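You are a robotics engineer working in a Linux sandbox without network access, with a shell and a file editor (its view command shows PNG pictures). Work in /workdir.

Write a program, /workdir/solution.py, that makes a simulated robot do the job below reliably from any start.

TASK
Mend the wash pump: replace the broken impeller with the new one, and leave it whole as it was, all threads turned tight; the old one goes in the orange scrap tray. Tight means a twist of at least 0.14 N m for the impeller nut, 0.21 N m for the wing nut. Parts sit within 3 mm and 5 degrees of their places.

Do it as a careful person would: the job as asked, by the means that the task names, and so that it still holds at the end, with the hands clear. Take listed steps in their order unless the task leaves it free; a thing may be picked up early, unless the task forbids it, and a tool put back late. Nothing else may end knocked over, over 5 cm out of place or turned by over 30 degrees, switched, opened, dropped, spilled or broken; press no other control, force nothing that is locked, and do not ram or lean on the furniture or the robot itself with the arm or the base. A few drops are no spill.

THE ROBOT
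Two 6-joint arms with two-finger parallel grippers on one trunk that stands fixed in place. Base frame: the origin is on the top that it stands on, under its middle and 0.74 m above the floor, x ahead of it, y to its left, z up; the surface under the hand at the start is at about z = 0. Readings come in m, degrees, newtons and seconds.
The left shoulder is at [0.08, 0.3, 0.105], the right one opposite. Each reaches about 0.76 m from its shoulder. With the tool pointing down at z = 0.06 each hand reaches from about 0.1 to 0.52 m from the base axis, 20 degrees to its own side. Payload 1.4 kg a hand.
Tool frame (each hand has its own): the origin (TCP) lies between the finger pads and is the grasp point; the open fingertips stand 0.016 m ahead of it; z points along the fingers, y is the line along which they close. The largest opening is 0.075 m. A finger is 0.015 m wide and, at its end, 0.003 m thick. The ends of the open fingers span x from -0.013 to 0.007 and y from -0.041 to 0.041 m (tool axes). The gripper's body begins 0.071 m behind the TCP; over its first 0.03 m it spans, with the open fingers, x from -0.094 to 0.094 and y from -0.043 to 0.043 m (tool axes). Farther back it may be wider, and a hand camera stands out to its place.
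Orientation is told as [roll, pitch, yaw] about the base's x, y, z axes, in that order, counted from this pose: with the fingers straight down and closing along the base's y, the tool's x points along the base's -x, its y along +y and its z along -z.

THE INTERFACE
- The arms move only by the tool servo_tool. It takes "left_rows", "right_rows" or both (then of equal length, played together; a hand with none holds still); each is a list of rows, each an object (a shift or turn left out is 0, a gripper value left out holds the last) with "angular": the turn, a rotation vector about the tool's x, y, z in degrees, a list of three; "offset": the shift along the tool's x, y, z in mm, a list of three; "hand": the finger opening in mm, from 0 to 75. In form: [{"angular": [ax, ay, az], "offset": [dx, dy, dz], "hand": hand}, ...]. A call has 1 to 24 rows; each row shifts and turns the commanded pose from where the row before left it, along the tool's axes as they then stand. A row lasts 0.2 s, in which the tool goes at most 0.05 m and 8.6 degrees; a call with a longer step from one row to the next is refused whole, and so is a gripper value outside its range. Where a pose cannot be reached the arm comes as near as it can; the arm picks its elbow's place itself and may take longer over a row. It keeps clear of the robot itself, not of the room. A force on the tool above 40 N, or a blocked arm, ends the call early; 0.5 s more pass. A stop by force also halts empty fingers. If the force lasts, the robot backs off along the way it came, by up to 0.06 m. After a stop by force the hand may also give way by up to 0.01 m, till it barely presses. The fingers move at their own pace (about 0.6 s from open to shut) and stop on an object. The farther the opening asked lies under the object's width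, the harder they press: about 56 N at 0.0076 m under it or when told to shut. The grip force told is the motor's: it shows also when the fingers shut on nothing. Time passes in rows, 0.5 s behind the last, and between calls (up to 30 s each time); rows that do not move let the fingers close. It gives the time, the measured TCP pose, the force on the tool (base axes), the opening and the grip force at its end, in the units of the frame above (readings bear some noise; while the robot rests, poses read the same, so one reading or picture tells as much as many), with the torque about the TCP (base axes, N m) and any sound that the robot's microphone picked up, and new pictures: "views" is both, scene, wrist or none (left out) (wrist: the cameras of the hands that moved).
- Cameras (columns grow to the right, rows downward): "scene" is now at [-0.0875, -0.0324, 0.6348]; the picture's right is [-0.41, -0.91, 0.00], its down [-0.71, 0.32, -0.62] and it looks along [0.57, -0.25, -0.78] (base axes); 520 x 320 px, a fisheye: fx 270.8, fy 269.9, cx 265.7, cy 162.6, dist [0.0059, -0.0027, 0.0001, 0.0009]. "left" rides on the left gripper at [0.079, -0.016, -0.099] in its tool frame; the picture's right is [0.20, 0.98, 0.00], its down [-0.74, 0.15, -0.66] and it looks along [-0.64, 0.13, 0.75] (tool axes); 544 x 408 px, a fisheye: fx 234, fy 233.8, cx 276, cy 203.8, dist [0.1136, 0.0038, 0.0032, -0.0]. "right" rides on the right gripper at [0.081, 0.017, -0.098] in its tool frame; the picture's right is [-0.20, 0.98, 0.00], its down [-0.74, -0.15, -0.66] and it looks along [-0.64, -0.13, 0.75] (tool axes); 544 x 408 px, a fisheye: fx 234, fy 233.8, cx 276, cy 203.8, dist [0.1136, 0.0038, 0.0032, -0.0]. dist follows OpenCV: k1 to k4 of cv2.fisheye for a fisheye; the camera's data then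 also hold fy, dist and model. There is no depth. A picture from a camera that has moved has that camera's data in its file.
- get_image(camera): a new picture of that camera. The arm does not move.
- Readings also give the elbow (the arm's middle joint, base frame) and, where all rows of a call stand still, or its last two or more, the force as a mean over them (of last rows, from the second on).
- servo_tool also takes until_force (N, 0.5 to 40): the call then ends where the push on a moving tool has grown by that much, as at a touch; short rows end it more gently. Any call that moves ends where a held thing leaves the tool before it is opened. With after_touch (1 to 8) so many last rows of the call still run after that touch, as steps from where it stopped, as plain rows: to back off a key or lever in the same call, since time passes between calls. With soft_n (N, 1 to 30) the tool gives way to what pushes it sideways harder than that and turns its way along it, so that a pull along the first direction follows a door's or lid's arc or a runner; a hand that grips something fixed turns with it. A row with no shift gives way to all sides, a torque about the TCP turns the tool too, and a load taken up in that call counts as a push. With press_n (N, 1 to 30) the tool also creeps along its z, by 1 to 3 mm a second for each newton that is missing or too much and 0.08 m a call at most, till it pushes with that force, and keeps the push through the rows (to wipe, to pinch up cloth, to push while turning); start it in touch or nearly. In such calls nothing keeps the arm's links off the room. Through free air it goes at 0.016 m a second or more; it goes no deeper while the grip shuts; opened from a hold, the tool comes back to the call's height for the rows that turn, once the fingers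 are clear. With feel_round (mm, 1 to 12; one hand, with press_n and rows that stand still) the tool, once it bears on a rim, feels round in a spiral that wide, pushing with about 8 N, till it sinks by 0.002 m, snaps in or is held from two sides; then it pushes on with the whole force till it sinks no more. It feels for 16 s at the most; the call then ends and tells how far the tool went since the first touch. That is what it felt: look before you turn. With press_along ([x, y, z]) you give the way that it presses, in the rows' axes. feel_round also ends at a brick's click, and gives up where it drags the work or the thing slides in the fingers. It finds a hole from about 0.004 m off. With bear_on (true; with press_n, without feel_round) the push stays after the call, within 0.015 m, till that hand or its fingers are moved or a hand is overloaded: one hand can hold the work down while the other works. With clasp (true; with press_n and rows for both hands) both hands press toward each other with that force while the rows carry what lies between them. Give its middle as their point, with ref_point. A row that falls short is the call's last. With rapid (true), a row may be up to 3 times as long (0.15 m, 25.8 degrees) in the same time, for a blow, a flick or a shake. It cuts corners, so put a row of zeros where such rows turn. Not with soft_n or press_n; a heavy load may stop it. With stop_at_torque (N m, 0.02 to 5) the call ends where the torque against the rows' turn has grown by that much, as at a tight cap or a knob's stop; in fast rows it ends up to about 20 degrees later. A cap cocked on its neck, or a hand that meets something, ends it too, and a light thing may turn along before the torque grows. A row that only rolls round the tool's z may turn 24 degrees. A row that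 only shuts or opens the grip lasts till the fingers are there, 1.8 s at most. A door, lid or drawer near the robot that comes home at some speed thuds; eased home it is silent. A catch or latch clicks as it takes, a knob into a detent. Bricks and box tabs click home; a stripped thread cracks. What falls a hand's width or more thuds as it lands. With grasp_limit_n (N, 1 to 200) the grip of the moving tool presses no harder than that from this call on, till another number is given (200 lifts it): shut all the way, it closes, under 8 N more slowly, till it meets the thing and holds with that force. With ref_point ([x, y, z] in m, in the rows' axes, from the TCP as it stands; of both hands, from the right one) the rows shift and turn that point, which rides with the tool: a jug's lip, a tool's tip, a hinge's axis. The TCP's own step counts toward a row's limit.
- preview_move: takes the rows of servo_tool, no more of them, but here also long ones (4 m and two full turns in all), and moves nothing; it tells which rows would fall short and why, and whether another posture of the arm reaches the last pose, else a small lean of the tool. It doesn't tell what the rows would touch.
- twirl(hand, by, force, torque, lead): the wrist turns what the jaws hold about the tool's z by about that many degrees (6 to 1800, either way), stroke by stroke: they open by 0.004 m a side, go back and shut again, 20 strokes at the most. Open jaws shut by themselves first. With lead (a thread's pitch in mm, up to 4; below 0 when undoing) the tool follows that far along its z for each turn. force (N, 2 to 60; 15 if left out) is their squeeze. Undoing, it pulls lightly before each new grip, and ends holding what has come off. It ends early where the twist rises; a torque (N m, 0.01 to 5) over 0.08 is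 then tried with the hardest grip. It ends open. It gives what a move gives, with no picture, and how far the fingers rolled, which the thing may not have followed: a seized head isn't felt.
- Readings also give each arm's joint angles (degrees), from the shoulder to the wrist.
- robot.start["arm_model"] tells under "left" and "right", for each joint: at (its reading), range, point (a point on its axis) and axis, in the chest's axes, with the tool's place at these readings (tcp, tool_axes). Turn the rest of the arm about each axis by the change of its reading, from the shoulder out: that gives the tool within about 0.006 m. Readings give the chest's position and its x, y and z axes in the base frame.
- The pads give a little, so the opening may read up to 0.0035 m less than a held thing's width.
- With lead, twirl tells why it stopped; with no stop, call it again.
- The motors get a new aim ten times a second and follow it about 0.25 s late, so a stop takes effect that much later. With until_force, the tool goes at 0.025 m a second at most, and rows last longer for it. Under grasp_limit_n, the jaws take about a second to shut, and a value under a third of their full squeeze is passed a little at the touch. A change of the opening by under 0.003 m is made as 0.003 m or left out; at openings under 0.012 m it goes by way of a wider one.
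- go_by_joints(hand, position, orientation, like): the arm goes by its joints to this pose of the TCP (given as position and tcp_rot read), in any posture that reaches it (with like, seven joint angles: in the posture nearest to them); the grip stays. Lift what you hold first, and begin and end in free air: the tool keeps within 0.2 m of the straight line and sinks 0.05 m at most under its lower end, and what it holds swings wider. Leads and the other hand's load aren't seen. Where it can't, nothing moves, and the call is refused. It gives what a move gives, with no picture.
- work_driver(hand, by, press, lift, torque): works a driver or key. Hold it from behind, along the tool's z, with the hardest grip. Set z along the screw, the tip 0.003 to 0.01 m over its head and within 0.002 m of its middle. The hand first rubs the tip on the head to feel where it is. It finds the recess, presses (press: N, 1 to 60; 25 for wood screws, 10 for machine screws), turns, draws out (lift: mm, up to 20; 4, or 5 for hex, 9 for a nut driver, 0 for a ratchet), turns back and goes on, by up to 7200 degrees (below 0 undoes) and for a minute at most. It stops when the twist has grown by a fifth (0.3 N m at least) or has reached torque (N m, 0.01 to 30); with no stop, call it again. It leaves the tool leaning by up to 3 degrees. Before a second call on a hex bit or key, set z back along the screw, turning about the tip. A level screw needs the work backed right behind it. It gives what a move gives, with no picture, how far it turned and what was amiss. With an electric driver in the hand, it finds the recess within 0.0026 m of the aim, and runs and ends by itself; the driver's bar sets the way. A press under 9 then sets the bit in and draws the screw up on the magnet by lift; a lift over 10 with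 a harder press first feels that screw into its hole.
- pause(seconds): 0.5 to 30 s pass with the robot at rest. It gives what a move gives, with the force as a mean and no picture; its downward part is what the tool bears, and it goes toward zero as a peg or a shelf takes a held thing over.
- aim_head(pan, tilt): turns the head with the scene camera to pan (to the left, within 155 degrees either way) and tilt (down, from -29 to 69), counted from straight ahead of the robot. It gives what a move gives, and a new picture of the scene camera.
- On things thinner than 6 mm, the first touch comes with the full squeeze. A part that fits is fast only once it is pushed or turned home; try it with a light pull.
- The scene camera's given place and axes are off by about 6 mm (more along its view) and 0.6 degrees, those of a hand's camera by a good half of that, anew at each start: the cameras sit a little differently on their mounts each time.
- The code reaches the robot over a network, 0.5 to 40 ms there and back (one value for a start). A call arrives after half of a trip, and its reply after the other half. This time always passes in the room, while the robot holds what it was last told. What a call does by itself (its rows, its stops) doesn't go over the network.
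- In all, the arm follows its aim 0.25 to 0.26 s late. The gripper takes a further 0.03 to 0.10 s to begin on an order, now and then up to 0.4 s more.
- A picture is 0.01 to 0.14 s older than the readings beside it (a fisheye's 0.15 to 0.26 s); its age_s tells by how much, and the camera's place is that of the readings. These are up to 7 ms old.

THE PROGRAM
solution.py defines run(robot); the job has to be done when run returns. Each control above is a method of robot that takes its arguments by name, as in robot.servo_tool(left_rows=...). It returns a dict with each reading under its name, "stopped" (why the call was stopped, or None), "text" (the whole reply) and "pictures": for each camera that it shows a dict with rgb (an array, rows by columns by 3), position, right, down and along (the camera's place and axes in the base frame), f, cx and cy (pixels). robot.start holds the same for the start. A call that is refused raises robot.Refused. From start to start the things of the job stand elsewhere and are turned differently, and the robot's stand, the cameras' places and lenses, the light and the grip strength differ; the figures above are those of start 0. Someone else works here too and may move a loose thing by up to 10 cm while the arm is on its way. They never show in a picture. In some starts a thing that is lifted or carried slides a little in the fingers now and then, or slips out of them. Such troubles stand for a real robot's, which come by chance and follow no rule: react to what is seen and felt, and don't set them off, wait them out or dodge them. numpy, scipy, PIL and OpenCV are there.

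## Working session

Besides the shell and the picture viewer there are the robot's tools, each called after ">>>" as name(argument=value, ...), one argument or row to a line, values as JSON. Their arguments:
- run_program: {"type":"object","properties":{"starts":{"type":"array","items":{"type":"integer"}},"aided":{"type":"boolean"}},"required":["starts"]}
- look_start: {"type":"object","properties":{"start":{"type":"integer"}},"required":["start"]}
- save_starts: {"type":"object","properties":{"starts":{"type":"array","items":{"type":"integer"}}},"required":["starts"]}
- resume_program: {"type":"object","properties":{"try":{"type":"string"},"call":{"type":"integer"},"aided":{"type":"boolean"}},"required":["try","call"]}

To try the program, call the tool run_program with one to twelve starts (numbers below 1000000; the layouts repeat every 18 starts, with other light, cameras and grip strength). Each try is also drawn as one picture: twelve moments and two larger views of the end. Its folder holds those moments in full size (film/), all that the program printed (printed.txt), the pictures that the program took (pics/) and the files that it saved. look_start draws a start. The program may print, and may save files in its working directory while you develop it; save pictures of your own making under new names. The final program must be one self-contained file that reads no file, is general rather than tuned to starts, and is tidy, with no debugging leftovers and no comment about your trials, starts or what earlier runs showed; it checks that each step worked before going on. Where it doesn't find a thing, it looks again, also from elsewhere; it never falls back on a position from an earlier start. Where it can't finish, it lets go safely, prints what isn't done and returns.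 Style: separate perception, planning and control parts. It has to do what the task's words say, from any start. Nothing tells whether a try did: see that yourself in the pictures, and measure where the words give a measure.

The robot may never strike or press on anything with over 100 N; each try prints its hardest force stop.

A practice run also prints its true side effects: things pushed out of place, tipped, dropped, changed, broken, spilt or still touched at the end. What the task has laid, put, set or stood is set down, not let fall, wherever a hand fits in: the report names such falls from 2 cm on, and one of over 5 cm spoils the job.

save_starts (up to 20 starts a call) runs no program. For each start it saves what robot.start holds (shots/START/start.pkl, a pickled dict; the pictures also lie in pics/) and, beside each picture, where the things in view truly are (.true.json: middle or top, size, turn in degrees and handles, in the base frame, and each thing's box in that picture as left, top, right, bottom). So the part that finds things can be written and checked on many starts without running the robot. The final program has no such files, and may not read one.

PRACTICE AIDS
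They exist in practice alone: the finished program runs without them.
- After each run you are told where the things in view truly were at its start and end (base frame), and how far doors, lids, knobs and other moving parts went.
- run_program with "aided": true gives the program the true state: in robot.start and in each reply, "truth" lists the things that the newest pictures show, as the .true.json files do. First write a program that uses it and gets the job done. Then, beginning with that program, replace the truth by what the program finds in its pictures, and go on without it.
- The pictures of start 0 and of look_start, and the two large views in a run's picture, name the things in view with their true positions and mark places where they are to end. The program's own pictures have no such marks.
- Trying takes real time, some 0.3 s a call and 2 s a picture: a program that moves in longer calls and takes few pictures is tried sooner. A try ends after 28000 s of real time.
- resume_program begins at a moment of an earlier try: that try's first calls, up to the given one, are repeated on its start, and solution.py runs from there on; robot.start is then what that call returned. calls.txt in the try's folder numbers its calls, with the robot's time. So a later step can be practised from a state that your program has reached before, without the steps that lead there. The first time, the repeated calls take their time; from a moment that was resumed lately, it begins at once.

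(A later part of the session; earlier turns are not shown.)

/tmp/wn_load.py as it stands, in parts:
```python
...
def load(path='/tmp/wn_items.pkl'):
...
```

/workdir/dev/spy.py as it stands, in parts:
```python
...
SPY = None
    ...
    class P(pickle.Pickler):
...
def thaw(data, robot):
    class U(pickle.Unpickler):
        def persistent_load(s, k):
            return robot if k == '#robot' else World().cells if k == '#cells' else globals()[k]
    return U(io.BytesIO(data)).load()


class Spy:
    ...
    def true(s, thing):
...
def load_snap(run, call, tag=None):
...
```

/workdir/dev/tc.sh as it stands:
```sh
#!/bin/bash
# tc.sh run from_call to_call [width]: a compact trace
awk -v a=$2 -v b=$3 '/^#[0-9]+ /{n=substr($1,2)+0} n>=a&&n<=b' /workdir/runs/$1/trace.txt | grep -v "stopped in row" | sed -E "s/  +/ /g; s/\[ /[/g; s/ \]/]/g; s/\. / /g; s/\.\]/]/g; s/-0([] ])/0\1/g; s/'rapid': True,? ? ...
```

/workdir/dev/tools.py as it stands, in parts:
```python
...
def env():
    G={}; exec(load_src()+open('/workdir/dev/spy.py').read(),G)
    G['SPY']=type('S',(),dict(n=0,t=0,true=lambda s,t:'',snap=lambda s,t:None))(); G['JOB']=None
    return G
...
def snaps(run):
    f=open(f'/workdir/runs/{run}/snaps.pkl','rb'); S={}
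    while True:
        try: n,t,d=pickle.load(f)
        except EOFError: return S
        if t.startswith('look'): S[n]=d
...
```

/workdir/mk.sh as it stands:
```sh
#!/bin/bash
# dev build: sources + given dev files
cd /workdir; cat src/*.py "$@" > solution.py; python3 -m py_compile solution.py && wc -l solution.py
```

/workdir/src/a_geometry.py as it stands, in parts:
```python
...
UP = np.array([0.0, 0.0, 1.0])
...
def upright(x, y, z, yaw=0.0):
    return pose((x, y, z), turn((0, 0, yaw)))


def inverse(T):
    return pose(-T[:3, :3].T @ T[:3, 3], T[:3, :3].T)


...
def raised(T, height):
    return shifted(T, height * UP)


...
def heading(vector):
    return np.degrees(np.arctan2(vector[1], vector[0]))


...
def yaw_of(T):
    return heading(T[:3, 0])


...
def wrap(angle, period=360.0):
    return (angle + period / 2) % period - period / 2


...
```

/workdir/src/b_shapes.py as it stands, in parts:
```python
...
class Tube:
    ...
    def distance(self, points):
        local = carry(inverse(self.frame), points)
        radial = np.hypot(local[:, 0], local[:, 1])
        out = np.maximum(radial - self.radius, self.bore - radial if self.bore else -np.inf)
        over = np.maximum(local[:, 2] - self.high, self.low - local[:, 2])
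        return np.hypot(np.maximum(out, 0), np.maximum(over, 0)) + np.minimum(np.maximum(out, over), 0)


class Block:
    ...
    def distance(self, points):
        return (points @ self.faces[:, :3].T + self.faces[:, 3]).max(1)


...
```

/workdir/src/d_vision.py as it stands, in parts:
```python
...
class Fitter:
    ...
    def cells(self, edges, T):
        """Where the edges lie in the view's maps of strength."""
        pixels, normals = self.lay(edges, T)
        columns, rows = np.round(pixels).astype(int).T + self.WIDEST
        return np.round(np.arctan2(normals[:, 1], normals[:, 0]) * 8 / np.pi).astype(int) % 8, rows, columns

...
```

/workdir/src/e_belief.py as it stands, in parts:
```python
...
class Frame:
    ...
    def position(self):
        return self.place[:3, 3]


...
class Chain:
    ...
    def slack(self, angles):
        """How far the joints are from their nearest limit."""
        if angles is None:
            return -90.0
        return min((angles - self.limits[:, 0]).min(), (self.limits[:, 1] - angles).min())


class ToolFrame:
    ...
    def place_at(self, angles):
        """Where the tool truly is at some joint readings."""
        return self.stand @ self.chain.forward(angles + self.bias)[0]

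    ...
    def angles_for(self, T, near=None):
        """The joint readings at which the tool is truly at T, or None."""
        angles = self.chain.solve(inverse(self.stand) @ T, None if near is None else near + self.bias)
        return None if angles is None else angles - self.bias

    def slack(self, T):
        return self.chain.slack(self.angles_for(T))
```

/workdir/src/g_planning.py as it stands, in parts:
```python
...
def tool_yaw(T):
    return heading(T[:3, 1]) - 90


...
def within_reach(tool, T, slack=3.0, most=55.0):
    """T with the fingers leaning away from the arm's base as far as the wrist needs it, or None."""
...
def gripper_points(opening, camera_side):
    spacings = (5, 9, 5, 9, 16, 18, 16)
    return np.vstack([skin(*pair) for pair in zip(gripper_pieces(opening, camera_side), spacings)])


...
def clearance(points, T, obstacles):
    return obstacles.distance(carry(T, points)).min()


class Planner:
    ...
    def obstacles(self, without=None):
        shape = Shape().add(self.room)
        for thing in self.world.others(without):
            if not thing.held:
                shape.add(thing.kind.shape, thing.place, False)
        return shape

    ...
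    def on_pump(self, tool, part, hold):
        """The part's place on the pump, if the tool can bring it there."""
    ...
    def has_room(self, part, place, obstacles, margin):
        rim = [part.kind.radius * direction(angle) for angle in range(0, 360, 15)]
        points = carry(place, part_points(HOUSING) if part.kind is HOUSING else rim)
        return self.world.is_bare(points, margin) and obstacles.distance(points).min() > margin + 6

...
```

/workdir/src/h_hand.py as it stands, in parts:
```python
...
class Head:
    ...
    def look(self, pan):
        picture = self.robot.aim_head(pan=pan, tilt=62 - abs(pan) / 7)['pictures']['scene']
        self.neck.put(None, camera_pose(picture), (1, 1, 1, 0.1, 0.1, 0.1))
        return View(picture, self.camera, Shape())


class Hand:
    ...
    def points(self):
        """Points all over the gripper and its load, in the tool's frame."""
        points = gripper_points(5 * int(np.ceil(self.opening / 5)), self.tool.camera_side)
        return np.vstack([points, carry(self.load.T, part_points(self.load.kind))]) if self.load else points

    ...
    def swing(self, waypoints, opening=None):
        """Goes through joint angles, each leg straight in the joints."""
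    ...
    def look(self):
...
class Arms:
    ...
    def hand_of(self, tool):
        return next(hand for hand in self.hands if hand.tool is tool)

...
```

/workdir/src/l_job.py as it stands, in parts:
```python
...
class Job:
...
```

```bash
cd /workdir && cat > /tmp/d22.py <<'E'
import sys; sys.path.insert(0,'/workdir/dev')
from tools import *
import numpy as np, cv2
G=env(); globals().update({k:v for k,v in G.items() if not k.startswith('_') and k not in('run','sys','os')})
S=snaps('014_start22'); n=max(k for k in S if k<215); print(n)
job=thaw(S[n],None); w=job.world; P=job.arms.planner; part=w.housing
for t in w.things: print(t.kind.name,t.position.round(0),t.held,t.lost)
tool=part.parent; hold=inverse(part.T); print(tool.camera_side,hold.round(2),tool.errors[:6])
world=w; kind=part.kind
spots = world.cells[world.bare & (world.cells[:, :2] % 15 == 5).all(1)]
away = np.hypot(*(spots - world.pump.position)[:, :2].T)
reach = np.hypot(*(spots - tool.chain.points[0])[:, :2].T)
order = np.argsort(away + 3 * np.maximum(reach - 350, 0))
order = order[((away > P.PUMP_BERTH - 0.3 * kind.radius) & (reach > 175) & (reach < 470))[order]]
obst=P.obstacles(part)
for spot in spots[order]:
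    if obst.distance([spot + 5 * UP])[0] < 78: continue
    way=upright(*spot, yaw_of(part.place))
    if P.has_room(part,way,obst,18):
        T=way@hold; pts=gripper_points(70,tool.camera_side)
        print(spot,round(tool.slack(T),1),round(tool.slack(raised(T,10)),1),round(clearance(pts[pts[:,2]<8],T,obst),1))
im=np.zeros((420,1300,3),np.uint8)
for c,b in zip(w.cells,w.bare):
    if b: cv2.circle(im,(int(650-c[1]),int(500-c[0])),2,(0,120,0),-1)
for t in w.things: cv2.circle(im,(int(650-t.position[1]),int(500-t.position[0])),int(t.kind.radius),(255,255,255),1)
cv2.imwrite('v/map.png',im)
E
python3 /tmp/d22.py; dev/tc.sh 014_start22 200 215 250
```

```text
211
motor [260.  -0.   8.] False False
scrap tray [ 252. -309.    8.] False False
new impeller [134. -69.   8.] False False
housing [261.   0. 141.] True False
guide ring [260.  -0.  74.] False False
impeller nut [260.  -0.  91.] False False
old impeller [260.  -0.  78.] False False
wing nut [365. 156.   8.] False False
wing nut [365. 232.   9.] False False
wing nut [ 364. -159.    8.] False False
1 [[-0.54 -0.83  0.11 -0.84]
 [-0.82  0.56  0.16 -1.26]
 [-0.19 -0.   -0.98 57.43]
 [ 0.    0.    0.    1.  ]] [-0.15 -0.2  -0.44  1.69 -0.47  5.43]

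#201 r 14r [70.0] p[257.2 -1.1 172.3] yaw 56.6 lean 10.6 lag[1.8 -0.6 -1.2] F[0.5 1 0.2] T[-0.01 0.03 0.01] o 69.9 g 0
 see@202 motor ok 0.75 n374 d[0.8 -0.1 0 0.1 -0.1 0] /0.76 at [259.7 -0.5 8] yaw 0.0 tilt 0.1 | true [260 0 8] yaw -90.0 tilt 0
#203 r 8r {UF: 15} p[255.8 -1 134.7] yaw 56.7 lean 10.6 lag[3.1 -1 -0.5] F[1.5 2.2 1] T[-0.01 0.04 -0.02] o 69.9 g 0
 see@204 motor ok 0.79 n295 d[-0.1 0.6 0.3 0.1 0 0] /0.79 at [259.7 -0.4 8] yaw 0.0 tilt 0.1 | true [260 0 8] yaw -90.0 tilt 0
#205 r 4r p[257.7 -0.7 131.8] yaw 56.4 lean 10.9 lag[1.1 -1.2 -0.7] trim[2.1 -0.4 0 0.2 -0.3 -0.4] F[0.8 1.4 0.6] T[-0.02 0 0] o 69.9 g 0
#206 r 3r p[258.3 -1.8 130.1] yaw 56.2 lean 10.9 lag[0.5 0 1] trim[3.2 -1.6 -0.7 0.1 -0.5 -0.4] F[0.8 1.5 0.2] T[0 0.05 0] o 69.9 g 0
#207 r 3r p[258.5 -1.4 131.3] yaw 56.2 lean 11.0 lag[0.3 -0.4 -0.2] trim[3.7 -1.6 0.3 0.1 -0.6 -0.4] F[-0.2 0.3 -0.8] T[0.05 0.01 0] o 69.9 g 0
#208 r 3r [39.4] p[258.5 -1.2 131.5] yaw 56.3 lean 11.0 lag[0.3 -0.6 -0.4] trim[3.7 -1.6 0.3 0.1 -0.6 -0.4] F[0.5 1 -0.1] T[-0.03 0.01 0.03] o 44.1 g 56
#209 r 16r {UF: 15} p[259 -1.2 184] yaw 56.4 lean 11.5 lag[-0.2 -0.6 -1.8] trim[3.7 -1.6 0.3 0.1 -0.6 -0.4] F[-1.5 -2.4 -2.9] T[0.03 0.02 -0.01] o 44.1 g 56
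#210 r 4r p[259.8 -1 199.2] yaw 56.3 lean 11.6 lag[-0.9 -0.7 -2.1] trim[3.7 -1.6 0.3 0.1 -0.6 -0.4] F[-1.6 -2.6 -3.2] T[0.02 -0.02 -0.05] o 44.1 g 57
 see@211 housing ok 0.75 n209 d[-0.1 0.3 0.5 0.1 0.3 0] /0.75 at [261.1 0.6 141.9] yaw 0.0 tilt 0.4 offseat [1.26 0.86 67.89] inhand [1.6 0 17] | true [254 1 142] yaw -90.0 tilt 1 offseat [-6 1 68]
!!!!!! TROUBLE <run_path>.Trouble: the housing cannot be brought to its place
#212 r 3r p[259.8 -0.9 199.3] yaw 56.3 lean 11.6 lag[-0.9 -0.8 -2.1] trim[3.7 -1.6 0.3 0.1 -0.6 -0.4] F[-1.5 -2.1 -2.6] T[0.03 0 0.02] o 44.1 g 57
!!!!!! TROUBLE <run_path>.Trouble: the housing cannot be brought to its place
#213 r 3r p[259.8 -0.9 199.3] yaw 56.3 lean 11.6 lag[-0.9 -0.8 -2.1] trim[3.7 -1.6 0.3 0.1 -0.6 -0.4] F[-1.4 -1.8 -2.8] T[0.03 0.02 0.03] o 44.1 g 57
!!!!!! TROUBLE <run_path>.Trouble: the housing cannot be brought to its place
#214 r 3r p[259.9 -0.9 199.3] yaw 56.3 lean 11.6 lag[-1 -0.8 -2.1] trim[3.7 -1.6 0.3 0.1 -0.6 -0.4] F[-1.5 -1.8 -2.3] T[0.04 0.01 0.01] o 44.1 g 56
!!!!!! TROUBLE <run_path>.Trouble: the housing cannot be brought to its place
#215 r 3r p[259.9 -0.9 199.3] yaw 56.3 lean 11.6 lag[-1 -0.8 -2.1] trim[3.7 -1.6 0.3 0.1 -0.6 -0.4] F[-1.1 -1.6 -2.2] T[0.01 -0.03 -0.02] o 44.1 g 56
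====== step 5 set down the housing at call 215 t 430 cpu 30
!!!!!! TROUBLE <run_path>.Trouble: the housing cannot be brought to its place
```

View /workdir/v/map.png

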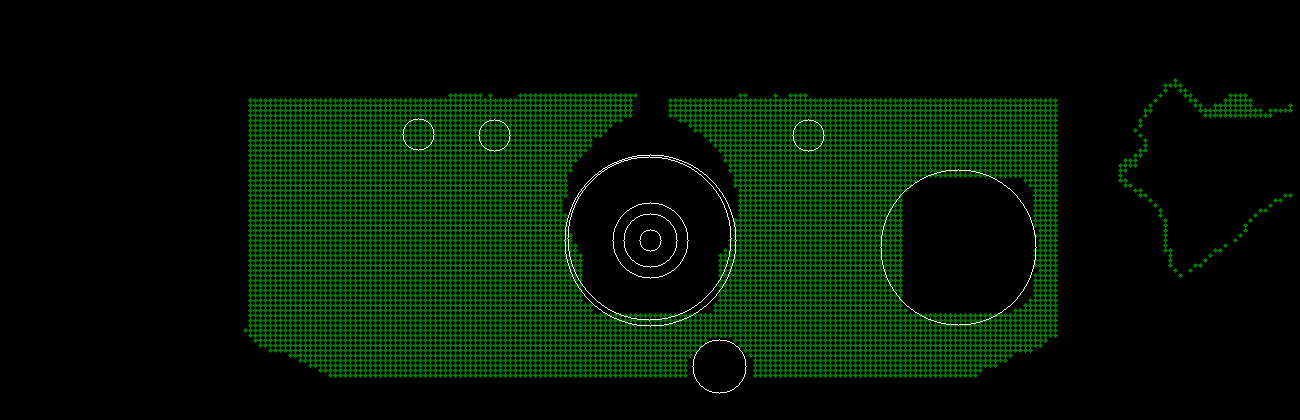

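```bash
cd /workdir && ls runs/014_start22/pics | head -5; ls runs/014_start22/film
```

```text
000_left.json
000_left.png
000_right.json
000_right.png
000_scene.json
00_0s.png
01_29s.png
02_55s.png
03_75s.png
04_98s.png
05_126s.png
06_160s.png
07_201s.png
08_253s.png
09_301s.png
10_372s.png
11_441s.png
```

```bash
cd /workdir && dev/tc.sh 014_start31 413 432 250; cat > /tmp/d31.py <<'E'
import sys; sys.path.insert(0,'/workdir/dev')
from tools import *
import numpy as np, cv2
G=env(); globals().update({k:v for k,v in G.items() if not k.startswith('_') and k not in('run','sys','os')})
job=thaw(load_snap('014_start31',431,'step'),None); w=job.world; P=job.arms.planner; part=w.ring
for t in w.things: print(t.kind.name,t.position.round(0),t.held,t.lost)
tool=part.parent; hold=inverse(part.T); hand=job.arms.hand_of(tool)
place=P.on_pump(tool,part,hold); T=raised(place@hold,max(16,113-66)+12)
goal=within_reach(tool,T); print(goal.round(2), tool_yaw(goal), tool.angles_for(goal), tool.angles)
pts=hand.points; obst=P.obstacles()
print(clearance(pts,goal,obst),clearance(pts,hand.aimed,obst))
for h in (0,25,50,75,100,125,150):
    a=within_reach(tool,raised(hand.aimed,h)); b=within_reach(tool,raised(goal,h))
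    print(h,None if a is None else (tool.angles_for(a).round(0),clearance(pts,a,obst).round(0)),None if b is None else (tool.angles_for(b).round(0),clearance(pts,b,obst).round(0)))
E
python3 /tmp/d31.py
```

```text
#416 r 28r p[207.6 -512.8 185.8] yaw -54.8 lean 3.9 lag[0.7 0.5 -1] F[0.5 -1.5 1.1] T[0.01 0.03 0.03] o 43.4 g 0
#417 l 20r [58.0] p[344.7 185.9 75.1] yaw -36.3 lean 0.2 lag[4.7 -0.3 2.4] F[0.2 -0.4 1] T[0.05 0.01 0.01] o 58.1 g 0
 see@418 guide ring ok 0.94 n147 d[0.3 -1.5 -0.3 -0.2 -0.1 0.1] /0.94 at [349.9 186.3 7.4] yaw 142.9 tilt 0.2 | true [349 186 8] yaw 53.0 tilt 0
#419 l 6r {UF: 15} p[347.4 187 51.8] yaw -36.2 lean 0.1 lag[2.6 -0.8 0.1] F[-0.2 -0.3 1.1] T[0.06 -0.03 0] o 58.1 g 0
 see@420 guide ring ok 0.91 n137 d[0.2 -0.2 -0.1 0 0 0] /0.92 at [349.8 186.3 7.3] yaw 142.9 tilt 0.2 | true [349 186 8] yaw 53.0 tilt 0
#421 l 4r p[348.3 185.1 48.1] yaw -36.5 lean 0.7 lag[1.6 1.1 0.6] trim[2 -1.1 0 0.1 0.1 -0.3] F[-2.5 1.1 -0.5] T[0.04 0.01 0.04] o 58.1 g 0
#422 l 3r p[351.1 185.6 48.2] yaw -36.3 lean 0.2 lag[-1.2 0.6 0.6] trim[3.6 0 0.6 -0.3 -0.2 -0.4] F[0.5 -0.2 -0.2] T[0.01 0.04 -0.02] o 58.1 g 0
#423 l 3r p[350.2 186.3 48.4] yaw -36.6 lean 0.3 lag[-0.3 -0.1 0.4] trim[2.5 0.7 1.2 -0.3 -0.1 -0.6] F[2.4 -1 0] T[-0.04 -0.02 0.04] o 58.1 g 0
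#424 l 3r [29.0] p[350 186 48.7] yaw -36.9 lean 0.2 lag[-0.1 0.2 0.1] trim[2.5 0.7 1.2 -0.3 -0.1 -0.6] F[0.4 -0.4 -0.1] T[0 0.01 0.03] o 33.9 g 32
#425 l 5r {UF: 15} p[351.6 185.6 57.1] yaw -36.8 lean 0.2 lag[-1.6 0.7 1.7] trim[2.5 0.7 1.2 -0.3 -0.1 -0.6] F[-0.1 -0.2 -1.1] T[-0.03 -0.01 -0.01] o 33.9 g 32
#426 l 4r p[350.7 185.7 71.8] yaw -36.9 lean 0.2 lag[-0.8 0.6 1.9] trim[2.5 0.7 1.2 -0.3 -0.1 -0.6] F[0.4 -0.3 -1.7] T[-0.01 0.02 0.04] o 33.9 g 32
 see@427 guide ring ok 0.82 n125 d[-0.2 -0.1 0.6 -0.1 0 0] /0.83 at [351.1 186.6 30.8] yaw 142.9 tilt 0.2 inhand [0 0 15.4] | true [350 186 31] yaw 53.0 tilt 0
!!!!!! TROUBLE <run_path>.Trouble: there is no clear way for the left arm
#428 l 10r p[351.4 185.8 122.4] yaw -36.8 lean 0.1 lag[-1.4 0.7 1.4] trim[2.5 0.7 1.2 -0.3 -0.1 -0.6] F[-1.3 0.5 -1.8] T[-0.01 -0.05 -0.02] o 33.9 g 32
!!!!!! TROUBLE <run_path>.Trouble: there is no clear way for the left arm
#429 l 10r p[350.9 185.7 172.4] yaw -36.8 lean 4.0 lag[-1.6 1.1 1.3] trim[2.5 0.7 1.2 -0.3 -0.1 -0.6] F[-1.4 0.7 -1.6] T[-0.03 -0.05 -0.01] o 33.9 g 32
!!!!!! TROUBLE <run_path>.Trouble: there is no clear way for the left arm
#430 l 4r p[349.5 186.2 183.5] yaw -36.9 lean 6.5 lag[-0.6 0.8 2.7] trim[2.5 0.7 1.2 -0.3 -0.1 -0.6] F[0.6 -0.2 -1.4] T[-0.01 0 -0.03] o 33.9 g 32
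!!!!!! TROUBLE <run_path>.Trouble: there is no clear way for the left arm
#431 l 3r p[349.6 186.5 185.5] yaw -36.8 lean 6.8 lag[-0.7 0.5 2.2] trim[2.5 0.7 1.2 -0.3 -0.1 -0.6] F[0.6 -0.2 -0.6] T[-0.01 0 -0.02] o 33.9 g 32
====== step 11 set down the guide ring at call 431 t 816 cpu 45
#432 l 6r p[346.6 184.7 81.4] yaw -21.7 lean 0.2 lag[3.3 0.5 2.4] F[-0.2 -0.3 -0.2] T[0.02 -0.02 0] o 33.9 g 32
 see@433 guide ring ok 0.81 n125 d[0.1 0 0.1 0 0 0] /0.82 at [346.8 185.5 40.5] yaw 158.1 tilt 0.3 inhand [0 0 15.3] | true [346 185 42] yaw 68.0 tilt 0
motor [260. -49.   8.] False False
scrap tray [ 250. -359.    7.] False False
new impeller [260. -49.  78.] False False
housing [243. 123.   9.] False False
guide ring [354. 185. 145.] True False
impeller nut [260. -48.  91.] False False
old impeller [ 250. -360.   14.] False False
wing nut [ 376. -190.    8.] False False
wing nut [ 378. -249.    8.] False False
wing nut [ 377. -309.    9.] False FalseTraceback (most recent call last):
  File "/tmp/d31.py", line 9, in <module>
    goal=within_reach(tool,T); print(goal.round(2), tool_yaw(goal), tool.angles_for(goal), tool.angles)
                                     ^^^^^^^^^^
AttributeError: 'NoneType' object has no attribute 'round'
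```

```bash
cd /workdir && cat > dev/exp_limit.py <<'E'

RESUME = ('014_start32', 38)
def _exp(job):
    hand = job.arms.hands[1]; tool = hand.tool
    for base in ([-10, 37, 48], [-10, 24.8, 72.8], [-10, 3, 88]):
        for q6 in (0, 80):
            for q4 in (72, 75, 77, 79, 81, 83, 86, 81, 79, 77, 75):
                q = np.array(base + [q4, 90, q6], float)
                hand.swing([q])
                print(base, q6, q4, (hand.joint_angles[4]), hand.force, hand.torque, hand.place[:3, 3].round())
    raise SystemExit
Job.run = _exp
E
./mk.sh dev/spy.py dev/exp_limit.py
```

```text
2228 solution.py
```

>>> resume_program(
  try="014_start32",
  call=38,
  aided=true,
)

```text
start 32: the program ran to its end; ended at 163 s after 66 calls; force stops 0; side effects: none; picture: runs/015_start32/film.png
truly, at the start (base frame, m): new impeller middle [0.113, -0.094, 0.012], turned 128.0 degrees; guide ring middle [0.26, 0.0, 0.091], turned -90.0 degrees; pump housing middle [0.253, 0.0, 0.104], turned -90.0 degrees; wing nut middle [0.32, 0.0, 0.12], turned -90.0 degrees; wing nut middle [0.226, 0.049, 0.12], turned -90.0 degrees; wing nut middle [0.226, -0.049, 0.12], turned -90.0 degrees; scrap top [0.25, -0.31, 0.012], turned -90.0 degrees; orange scrap tray middle [0.25, -0.31, 0.019], turned -90.0 degrees; teal t-shirt middle [0.311, -0.567, 0.032], its own corners (two of the hem, then the upper outer ends) [[0.315, -0.646, 0.001], [0.307, -0.574, 0.001], [0.409, -0.518, 0.001], [0.234, -0.622, 0.001]], the middle of its top edge [0.333, -0.483, 0.005], 21% lying open; pump leaflet middle [0.596, 0.021, 0.133], turned -91.0 degrees; wash pump motor middle [0.26, 0.0, 0.065], turned -90.0 degrees; green parts board middle [0.27, 0.0, 0.004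], turned -90.0 degrees
truly, at the end (base frame, m): new impeller middle [0.113, -0.094, 0.012], turned 128.0 degrees; pump housing middle [0.253, 0.0, 0.104], turned -90.0 degrees; wing nut middle [0.32, 0.0, 0.12], turned -90.0 degrees; wing nut middle [0.226, 0.049, 0.12], turned -90.0 degrees; wing nut middle [0.226, -0.049, 0.12], turned -90.0 degrees; scrap top [0.25, -0.31, 0.012], turned -90.0 degrees; orange scrap tray middle [0.25, -0.31, 0.019], turned -90.0 degrees; teal t-shirt middle [0.311, -0.567, 0.032], its own corners (two of the hem, then the upper outer ends) [[0.315, -0.646, 0.001], [0.307, -0.574, 0.001], [0.409, -0.518, 0.001], [0.234, -0.622, 0.001]], the middle of its top edge [0.333, -0.483, 0.005], 21% lying open; wash pump motor middle [0.26, 0.0, 0.065], turned -90.0 degrees; green parts board middle [0.27, 0.0, 0.004], turned -90.0 degrees; pump leaflet middle [0.596, 0.021, 0.133], turned -91.0 degrees
0.01 -0.15  0.01] [ 462. -317.  132.]
[-10, 24.8, 72.8] 80 81 77.3 [ 1.78 -0.15 -0.94] [-0.06 -0.28 -0.03] [ 460. -316.  131.]
[-10, 24.8, 72.8] 80 83 77.4 [-0.83  0.69 -2.05] [-0.1  -0.43 -0.01] [ 458. -317.  131.]
[-10, 24.8, 72.8] 80 86 77.6 [-2.39  0.45 -3.08] [-0.09 -0.59  0.03] [ 457. -316.  130.]
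[-10, 24.8, 72.8] 80 81 77.3 [-3.16  0.81 -2.19] [-0.07 -0.28 -0.04] [ 458. -317.  130.]
[-10, 24.8, 72.8] 80 79 77.2 [-0.07 -0.04 -1.08] [-0.02 -0.1   0.  ] [ 458. -316.  130.]
[-10, 24.8, 72.8] 80 77 76.5 [-0.02 -0.12 -0.53] [ 0.   -0.02  0.  ] [ 460. -317.  128.]
[-10, 24.8, 72.8] 80 75 75.1 [ 0.61 -0.08  0.39] [ 0.01  0.03 -0.04] [ 467. -318.  129.]
[-10, 3, 88] 0 72 72.2 [ 2.27 -0.31  1.02] [-0.01 -0.01  0.  ] [ 365. -343.  175.]
[-10, 3, 88] 0 75 74.9 [ 0.73 -0.15  0.53] [-0.05 -0.04 -0.01] [ 354. -342.  176.]
[-10, 3, 88] 0 77 76.7 [1.44 0.32 1.23] [ 0.   -0.01  0.02] [ 346. -341.  177.]
[-10, 3, 88] 0 79 78.7 [ 1.11 -0.23  1.16] [-0.01  0.02  0.  ] [ 338. -339.  177.]
[-10, 3, 88] 0 81 81.0 [ 0.7  -0.3   0.33] [-0.01 -0.03  0.03] [ 328. -337.  180.]
[-10, 3, 88] 0 83 81.4 [ 0.01  0.17 -0.35] [ 0.   -0.12 -0.04] [ 326. -338.  180.]
[-10, 3, 88] 0 86 81.5 [ 1.06 -0.11 -0.76] [-0.03 -0.35  0.01] [ 325. -337.  179.]
[-10, 3, 88] 0 81 80.6 [1.   0.1  0.58] [-0.02 -0.03  0.04] [ 330. -339.  179.]
[-10, 3, 88] 0 79 78.8 [ 0.97 -0.32  0.45] [0.01 0.   0.01] [ 336. -339.  177.]
[-10, 3, 88] 0 77 77.0 [0.39 0.26 0.14] [0.03 0.01 0.  ] [ 345. -340.  176.]
[-10, 3, 88] 0 75 74.8 [ 2.03 -0.3   1.02] [ 0.01  0.   -0.01] [ 352. -342.  174.]
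[-10, 3, 88] 80 72 72.1 [-1.8   0.48 -1.21] [0.04 0.   0.03] [ 407. -307.  181.]
[-10, 3, 88] 80 75 74.7 [ 0.22 -0.16 -0.45] [ 0.01 -0.01  0.  ] [ 395. -305.  180.]
[-10, 3, 88] 80 77 76.7 [0.01 0.18 0.38] [ 0.   -0.03 -0.03] [ 389. -305.  181.]
[-10, 3, 88] 80 79 79.0 [-0.68  0.42 -0.88] [0.01 0.   0.  ] [ 380. -303.  181.]
[-10, 3, 88] 80 81 81.0 [1.75 0.08 0.88] [-0.01  0.01  0.01] [ 372. -302.  182.]
[-10, 3, 88] 80 83 81.3 [ 1.06  0.02 -0.05] [-0.02 -0.11 -0.01] [ 369. -301.  181.]
[-10, 3, 88] 80 86 81.5 [-1.22  0.02 -2.25] [-0.1  -0.3   0.02] [ 369. -300.  181.]
[-10, 3, 88] 80 81 80.8 [-1.41 -0.3  -1.42] [0.01 0.05 0.  ] [ 373. -300.  180.]
[-10, 3, 88] 80 79 79.5 [-1.58 -0.1  -1.26] [0.02 0.03 0.  ] [ 380. -301.  181.]
[-10, 3, 88] 80 77 77.3 [-1.22  0.52 -1.15] [0.01 0.   0.  ] [ 389. -304.  180.]
[-10, 3, 88] 80 75 75.1 [ 1.34 -0.26  0.66] [0.01 0.02 0.02] [ 397. -305.  180.]
stopped on purpose
t 163 calls 104 cpu 1
```

```bash
cd /workdir && head -44 runs/015_start32/printed.txt | awk 'NR%1==0' | cut -c1-100 | grep -E " (75|77|79|81|86) "
```

```text
[-10, 37, 48] 0 75 71.3 [-1.45  0.02 -1.75] [-0.08 -0.32  0.01] [ 539. -376.  151.]
[-10, 37, 48] 0 77 71.7 [-0.74  0.17 -1.48] [-0.13 -0.49 -0.04] [ 534. -375.  151.]
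[-10, 37, 48] 0 79 71.7 [-5.02  0.95 -4.68] [-0.13 -0.59 -0.02] [ 535. -374.  152.]
[-10, 37, 48] 0 81 71.7 [-3.13  0.57 -3.63] [-0.14 -0.79 -0.01] [ 536. -375.  151.]
[-10, 37, 48] 0 86 72.7 [ 0.65  0.38 -3.52] [-0.23 -1.02 -0.03] [ 525. -374.  150.]
[-10, 37, 48] 0 81 71.8 [-5.6   1.04 -4.89] [-0.09 -0.78 -0.02] [ 535. -375.  153.]
[-10, 37, 48] 0 79 72.2 [ 3.44 -0.59 -0.37] [-0.11 -0.51 -0.01] [ 529. -373.  148.]
[-10, 37, 48] 0 77 71.9 [-3.39  0.35 -2.8 ] [-0.09 -0.44  0.02] [ 532. -373.  151.]
[-10, 37, 48] 0 75 71.7 [-3.79  0.57 -2.74] [-0.05 -0.28  0.02] [ 534. -374.  152.]
[-10, 37, 48] 80 75 71.8 [-0.04  0.18 -1.04] [-0.04 -0.3  -0.02] [ 572. -337.  162.]
[-10, 37, 48] 80 77 72.0 [ 1.07 -0.16 -0.8 ] [-0.09 -0.38  0.  ] [ 572. -337.  160.]
[-10, 37, 48] 80 79 72.3 [-2.1   0.08 -2.74] [-0.07 -0.51  0.03] [ 567. -336.  161.]
[-10, 37, 48] 80 81 72.3 [-1.59 -0.08 -3.99] [-0.1  -0.64  0.01] [ 568. -335.  159.]
[-10, 37, 48] 80 86 72.5 [-0.49 -0.17 -3.58] [-0.19 -0.99  0.  ] [ 568. -335.  160.]
[-10, 37, 48] 80 81 72.6 [ 3.14 -0.78 -0.85] [-0.07 -0.61  0.03] [ 566. -332.  159.]
[-10, 37, 48] 80 79 72.4 [-0.37 -0.27 -1.77] [-0.08 -0.46  0.01] [ 567. -332.  159.]
[-10, 37, 48] 80 77 72.3 [-1.3   0.46 -1.66] [-0.05 -0.31 -0.04] [ 568. -334.  161.]
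[-10, 37, 48] 80 75 72.1 [ 1.55 -0.2  -0.43] [-0.05 -0.2   0.  ] [ 568. -335.  159.]
[-10, 24.8, 72.8] 0 75 74.9 [ 1.32 -0.12  0.45] [ 0.01 -0.01 -0.03] [ 425. -356.  128.]
[-10, 24.8, 72.8] 0 77 77.0 [-2.53  0.   -1.25] [ 0.01 -0.01  0.01] [ 419. -353.  132.]
[-10, 24.8, 72.8] 0 79 77.2 [ 1.01 -0.09  0.02] [-0.01 -0.13  0.01] [ 419. -354.  132.]
[-10, 24.8, 72.8] 0 81 77.3 [-0.85  0.21 -1.46] [-0.04 -0.26 -0.01] [ 417. -353.  132.]
[-10, 24.8, 72.8] 0 86 77.6 [-0.96  0.53 -2.17] [-0.1  -0.62 -0.02] [ 416. -354.  133.]
[-10, 24.8, 72.8] 0 81 77.4 [ 0.12 -0.04 -1.  ] [-0.06 -0.3  -0.01] [ 416. -354.  132.]
[-10, 24.8, 72.8] 0 79 77.2 [ 0.05 -0.14  0.02] [-0.03 -0.13 -0.04] [ 417. -354.  132.]
[-10, 24.8, 72.8] 0 77 77.0 [-2.81  0.36 -0.81] [-0.02 -0.06  0.  ] [ 419. -355.  132.]
[-10, 24.8, 72.8] 0 75 75.1 [-0.46  0.06 -0.91] [ 0.    0.01 -0.02] [ 424. -356.  129.]
[-10, 24.8, 72.8] 80 75 75.5 [-1.83  0.26 -0.81] [-0.02 -0.02 -0.03] [ 468. -318.  131.]
[-10, 24.8, 72.8] 80 77 77.0 [-0.92  0.28 -0.94] [ 0.02 -0.06 -0.02] [ 462. -317.  132.]
[-10, 24.8, 72.8] 80 79 77.1 [-2.13  0.59 -1.42] [-0.01 -0.15  0.01] [ 462. -317.  132.]
[-10, 24.8, 72.8] 80 81 77.3 [ 1.78 -0.15 -0.94] [-0.06 -0.28 -0.03] [ 460. -316.  131.]
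[-10, 24.8, 72.8] 80 86 77.6 [-2.39  0.45 -3.08] [-0.09 -0.59  0.03] [ 457. -316.  130.]
[-10, 24.8, 72.8] 80 81 77.3 [-3.16  0.81 -2.19] [-0.07 -0.28 -0.04] [ 458. -317.  130.]
[-10, 24.8, 72.8] 80 79 77.2 [-0.07 -0.04 -1.08] [-0.02 -0.1   0.  ] [ 458. -316.  130.]
[-10, 24.8, 72.8] 80 77 76.5 [-0.02 -0.12 -0.53] [ 0.   -0.02  0.  ] [ 460. -317.  128.]
[-10, 24.8, 72.8] 80 75 75.1 [ 0.61 -0.08  0.39] [ 0.01  0.03 -0.04] [ 467. -318.  129.]
```

```bash
cd /workdir && cat > dev/exp_limit.py <<'E'

RESUME = ('014_start32', 38)
def _exp(job):
    hand = job.arms.hands[1]; tool = hand.tool; w = job.world
    for base in ([-10, 37, 48], [-10, 24.8, 72.8], [-10, 3, 88], [15, 30, 52], [15, 10, 78], [35, 30, 50], [35, 10, 75], [60, 30, 48], [60, 10, 72], [80, 10, 72], [80, 30, 48]):
        for q4 in (66, 86):
            q = np.array(base + [q4, 90, 0], float)
            T = tool.place_at(q); want = heading(w.pump.position - T[:3, 3])
            twist = np.clip(wrap(want - base[0]), -110, 110)
            q[5] = -twist
            hand.swing([q]); hand.look()
            print(SPY.n, base, q4, hand.joint_angles, hand.force, hand.torque, hand.place[:3, 3].round(), round(tool_yaw(hand.place)))
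    raise SystemExit
Job.run = _exp
E
./mk.sh dev/spy.py dev/exp_limit.py; cat > /tmp/chk.py <<'E'
import sys; sys.path.insert(0,'/workdir/dev')
from tools import *
import numpy as np, cv2
G=env(); globals().update({k:v for k,v in G.items() if not k.startswith('_') and k not in('run','sys','os')})
job=thaw(load_snap('014_start32',38,'step'),None); w=job.world; P=job.arms.planner
hand=job.arms.hands[1]; tool=hand.tool; obst=P.obstacles(); last=tool.angles
for base in ([-10, 37, 48], [-10, 24.8, 72.8], [-10, 3, 88], [15, 30, 52], [15, 10, 78], [35, 30, 50], [35, 10, 75], [60, 30, 48], [60, 10, 72], [80, 10, 72], [80, 30, 48]):
    for q4 in (66, 86):
        q = np.array(base + [q4, 90, 0], float)
        T = tool.place_at(q); want = heading(w.pump.position - T[:3, 3])
        twist = np.clip(wrap(want - base[0]), -110, 110); q[5]=-twist; q[3]=min(q4,79)
        T=tool.place_at(q)
        print(base,q4,T[:3,3].round(),round(want),round(tool_yaw(T)),min(round(clearance(hand.points,tool.place_at(last+(q-last)*s),obst)) for s in np.linspace(0,1,20))); last=q
E
python3 /tmp/chk.py
```

```text
2230 solution.py
[-10, 37, 48] 66 [ 601. -427.  171.] 128 -257 -80
[-10, 37, 48] 86 [ 550. -418.  155.] 120 -258 -80
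[-10, 24.8, 72.8] 66 [ 515. -412.  130.] 119 -258 -40
[-10, 24.8, 72.8] 86 [ 461. -403.  125.] 109 -258 -18
[-10, 3, 88] 66 [ 441. -398.  188.] 110 -258 30
[-10, 3, 88] 86 [ 387. -389.  177.] 98 -260 73
[15, 30, 52] 66 [ 586. -209.  204.] 144 -231 -47
[15, 30, 52] 86 [ 536. -223.  185.] 131 -233 -47
[15, 10, 78] 66 [ 488. -235.  199.] 127 -232 -11
[15, 10, 78] 86 [ 426. -255.  185.] 109 -250 40
[35, 30, 50] 66 [527. -46. 213.] 167 -211 20
[35, 30, 50] 86 [485. -77. 193.] 144 -214 20
[35, 10, 75] 66 [ 444. -106.  213.] 138 -219 41
[35, 10, 75] 86 [ 382. -150.  196.] 107 -251 88
[60, 30, 48] 66 [379. 113. 222.] -125 -186 51
[60, 30, 48] 86 [354.  69. 200.] -146 -188 49
[60, 10, 72] 66 [332.  31. 229.] -176 -187 49
[60, 10, 72] 86 [246. -48. 204.] 66 68 49
[80, 10, 72] 66 [118.  95. 227.] -21 -19 48
[80, 10, 72] 86 [110.  14. 207.] 20 22 16
[80, 30, 48] 66 [137. 193. 221.] -56 -30 16
[80, 30, 48] 86 [128. 142. 200.] -26 -25 75
```

```bash
cd /workdir && python3 - <<'E'
import json,glob
for f in glob.glob('shots/14/pics/*scene*.true.json')+glob.glob('shots/14/*scene*.true.json'):
    d=json.load(open(f))
    for t in (d if isinstance(d,list) else d.get('things',d)):
        print({k:v for k,v in t.items() if k in('name','centre','size','yaw','tilt')})
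E
sed -i 's/\[15, 30, 52\], \[15, 10, 78\], //' dev/exp_limit.py; ./mk.sh dev/spy.py dev/exp_limit.py
```

```text
{'name': 'new impeller', 'centre': [0.113, -0.094, 0.012], 'size': [0.054, 0.054, 0.013], 'yaw': 128.0, 'tilt': 12}
{'name': 'guide ring', 'centre': [0.26, 0.0, 0.091], 'size': [0.076, 0.076, 0.034], 'yaw': -90.0, 'tilt': 0}
{'name': 'pump housing', 'centre': [0.253, 0.0, 0.104], 'size': [0.115, 0.15, 0.06], 'yaw': -90.0, 'tilt': 0}
{'name': 'wing nut', 'centre': [0.32, 0.0, 0.12], 'size': [0.032, 0.015, 0.02], 'yaw': -90.0, 'tilt': 0}
{'name': 'wing nut', 'centre': [0.226, 0.049, 0.12], 'size': [0.032, 0.015, 0.02], 'yaw': -90.0, 'tilt': 0}
{'name': 'wing nut', 'centre': [0.226, -0.049, 0.12], 'size': [0.032, 0.015, 0.02], 'yaw': -90.0, 'tilt': 0}
{'name': 'scrap', 'size': [0.104, 0.104], 'yaw': -90.0}
{'name': 'orange scrap tray', 'centre': [0.25, -0.31, 0.019], 'size': [0.11, 0.11, 0.022], 'yaw': -90.0, 'tilt': 0}
{'name': 'teal t-shirt', 'centre': [0.311, -0.567, 0.032]}
{'name': 'pump leaflet', 'centre': [0.596, 0.021, 0.133], 'size': [0.42, 0.193, 0.265], 'yaw': -91.0, 'tilt': 0}
{'name': 'wash pump motor', 'centre': [0.26, 0.0, 0.065], 'size': [0.144, 0.144, 0.113], 'yaw': -90.0, 'tilt': 0}
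{'name': 'green parts board', 'centre': [0.27, 0.0, 0.004], 'size': [0.82, 0.29, 0.008], 'yaw': -90.0, 'tilt': 0}
2230 solution.py
```

```bash
cd /workdir && sed -i 's/(\[-10, 37, 48\], \[-10, 24.8, 72.8\], \[-10, 3, 88\], \[35, 30, 50\], \[35, 10, 75\],/([-10, 3, 88], [-10, 37, 48], [-10, 24.8, 72.8], [-10, 10, 80], [35, 10, 75], [35, 30, 50],/' dev/exp_limit.py; grep "for base" dev/exp_limit.py; ./mk.sh dev/spy.py dev/exp_limit.py
```

```text
    for base in ([-10, 3, 88], [-10, 37, 48], [-10, 24.8, 72.8], [-10, 10, 80], [35, 10, 75], [35, 30, 50], [60, 30, 48], [60, 10, 72], [80, 10, 72], [80, 30, 48]):
2230 solution.py
```

>>> resume_program(
  try="014_start32",
  call=38,
  aided=true,
)

```text
start 32: the program ran to its end; ended at 123 s after 40 calls; force stops 0; side effects: none; picture: runs/016_start32/film.png
truly, at the start (base frame, m): new impeller middle [0.113, -0.094, 0.012], turned 128.0 degrees; guide ring middle [0.26, 0.0, 0.091], turned -90.0 degrees; pump housing middle [0.253, 0.0, 0.104], turned -90.0 degrees; wing nut middle [0.32, 0.0, 0.12], turned -90.0 degrees; wing nut middle [0.226, 0.049, 0.12], turned -90.0 degrees; wing nut middle [0.226, -0.049, 0.12], turned -90.0 degrees; scrap top [0.25, -0.31, 0.012], turned -90.0 degrees; orange scrap tray middle [0.25, -0.31, 0.019], turned -90.0 degrees; teal t-shirt middle [0.311, -0.567, 0.032], its own corners (two of the hem, then the upper outer ends) [[0.315, -0.646, 0.001], [0.307, -0.574, 0.001], [0.409, -0.518, 0.001], [0.234, -0.622, 0.001]], the middle of its top edge [0.333, -0.483, 0.005], 21% lying open; pump leaflet middle [0.596, 0.021, 0.133], turned -91.0 degrees; wash pump motor middle [0.26, 0.0, 0.065], turned -90.0 degrees; green parts board middle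 [0.27, 0.0, 0.004], turned -90.0 degrees
truly, at the end (base frame, m): new impeller middle [0.113, -0.094, 0.012], turned 128.0 degrees; pump housing middle [0.253, 0.0, 0.104], turned -90.0 degrees; wing nut middle [0.32, 0.0, 0.12], turned -90.0 degrees; wing nut middle [0.226, 0.049, 0.12], turned -90.0 degrees; wing nut middle [0.226, -0.049, 0.12], turned -90.0 degrees; wash pump motor middle [0.26, 0.0, 0.065], turned -90.0 degrees; green parts board middle [0.27, 0.0, 0.004], turned -90.0 degrees
109.5] [ 1.56 -0.23  0.94] [ 0.02 -0.01 -0.03] [ 443. -397.  188.] -258
42 [-10, 3, 88] 86 [-9.8, 3.5, 0.0, 87.2, 81.4, 90.1, -108.3] [-0.67 -0.09 -1.57] [-0.07 -0.31  0.03] [ 381. -388.  179.] -260
44 [-10, 37, 48] 66 [-10.2, 36.7, 0.0, 49.1, 65.7, 89.9, -110.0] [-0.74 -0.07 -1.28] [0.02 0.01 0.03] [ 600. -428.  169.] -257
46 [-10, 37, 48] 86 [-10.2, 36.9, 0.0, 48.3, 72.8, 89.9, -110.1] [-3.63  0.81 -4.8 ] [-0.19 -0.91  0.01] [ 574. -424.  161.] -258
48 [-10, 24.8, 72.8] 66 [-10.0, 25.1, 0.0, 72.4, 66.1, 89.9, -110.1] [ 2.63 -0.53  0.71] [-0.03  0.02 -0.03] [ 517. -412.  130.] -258
50 [-10, 24.8, 72.8] 86 [-9.8, 25.5, 0.0, 71.3, 77.4, 90.0, -110.1] [-2.18  0.34 -2.71] [-0.07 -0.7  -0.03] [ 475. -404.  128.] -258
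52 [-10, 10, 80] 66 [-9.7, 10.9, 0.0, 78.8, 66.9, 89.9, -110.1] [ 0.23 -0.59 -0.63] [ 0.02 -0.01  0.01] [ 479. -403.  191.] -257
54 [-10, 10, 80] 86 [-9.7, 10.7, 0.0, 79.0, 80.2, 90.0, -110.0] [ 0.11 -0.23 -1.52] [-0.08 -0.42  0.  ] [ 423. -394.  180.] -258
56 [35, 10, 75] 66 [35.1, 10.9, 0.0, 74.0, 66.5, 90.5, -103.7] [1.88 1.46 1.58] [-0.01 -0.04 -0.01] [ 448. -105.  213.] -219
58 [35, 10, 75] 86 [34.8, 10.2, 0.0, 74.5, 80.7, 89.5, -73.3] [ 0.03  0.4  -1.34] [ 0.23 -0.31  0.04] [ 379. -153.  197.] -250
60 [35, 30, 50] 66 [35.0, 29.7, 0.0, 50.3, 65.8, 90.2, -109.7] [-0.52 -0.37  0.05] [-0.01  0.    0.  ] [528. -47. 215.] -211
62 [35, 30, 50] 86 [35.2, 30.1, 0.0, 49.7, 76.7, 89.6, -108.8] [-0.18 -0.07 -2.51] [ 0.43 -0.54  0.04] [493. -68. 196.] -214
64 [60, 30, 48] 66 [60.0, 30.8, 0.0, 47.2, 66.4, 90.4, -109.8] [0.86 2.27 1.44] [-0.03  0.03 -0.06] [382. 114. 220.] -186
66 [60, 30, 48] 86 [59.9, 30.5, 0.0, 46.9, 79.3, 89.4, -109.9] [ 0.39  0.52 -0.98] [ 0.46 -0.23  0.01] [356.  72. 202.] -188
68 [60, 10, 72] 66 [60.1, 10.5, 0.0, 71.2, 66.9, 90.4, -109.8] [0.48 1.85 1.27] [-0.06  0.   -0.04] [333.  31. 230.] -187
70 [60, 10, 72] 86 [60.0, 10.4, 0.0, 71.6, 81.4, 89.7, -6.7] [-0.51 -0.36 -2.55] [ 0.34 -0.18  0.02] [243. -55. 204.] 69
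72 [80, 10, 72] 66 [79.6, 10.5, 0.0, 71.1, 66.7, 90.1, 100.0] [-0.33 -1.06 -1.06] [-0.02 -0.06 -0.01] [121.  95. 228.] -19
74 [80, 10, 72] 86 [80.1, 10.1, 0.0, 71.8, 82.1, 89.7, 60.4] [ 0.19  0.57 -1.14] [ 0.26 -0.01 -0.04] [107.   2. 207.] 21
76 [80, 30, 48] 66 [80.0, 29.7, 0.0, 48.6, 65.9, 90.1, 109.4] [-0.25 -3.47 -2.31] [-0.02 -0.03  0.01] [137. 192. 220.] -29
78 [80, 30, 48] 86 [80.1, 30.1, 0.0, 48.2, 82.1, 89.6, 106.5] [ 0.45  1.45 -0.37] [0.26 0.02 0.  ] [124. 130. 196.] -25
stopped on purpose
t 123 calls 78 cpu 1
```

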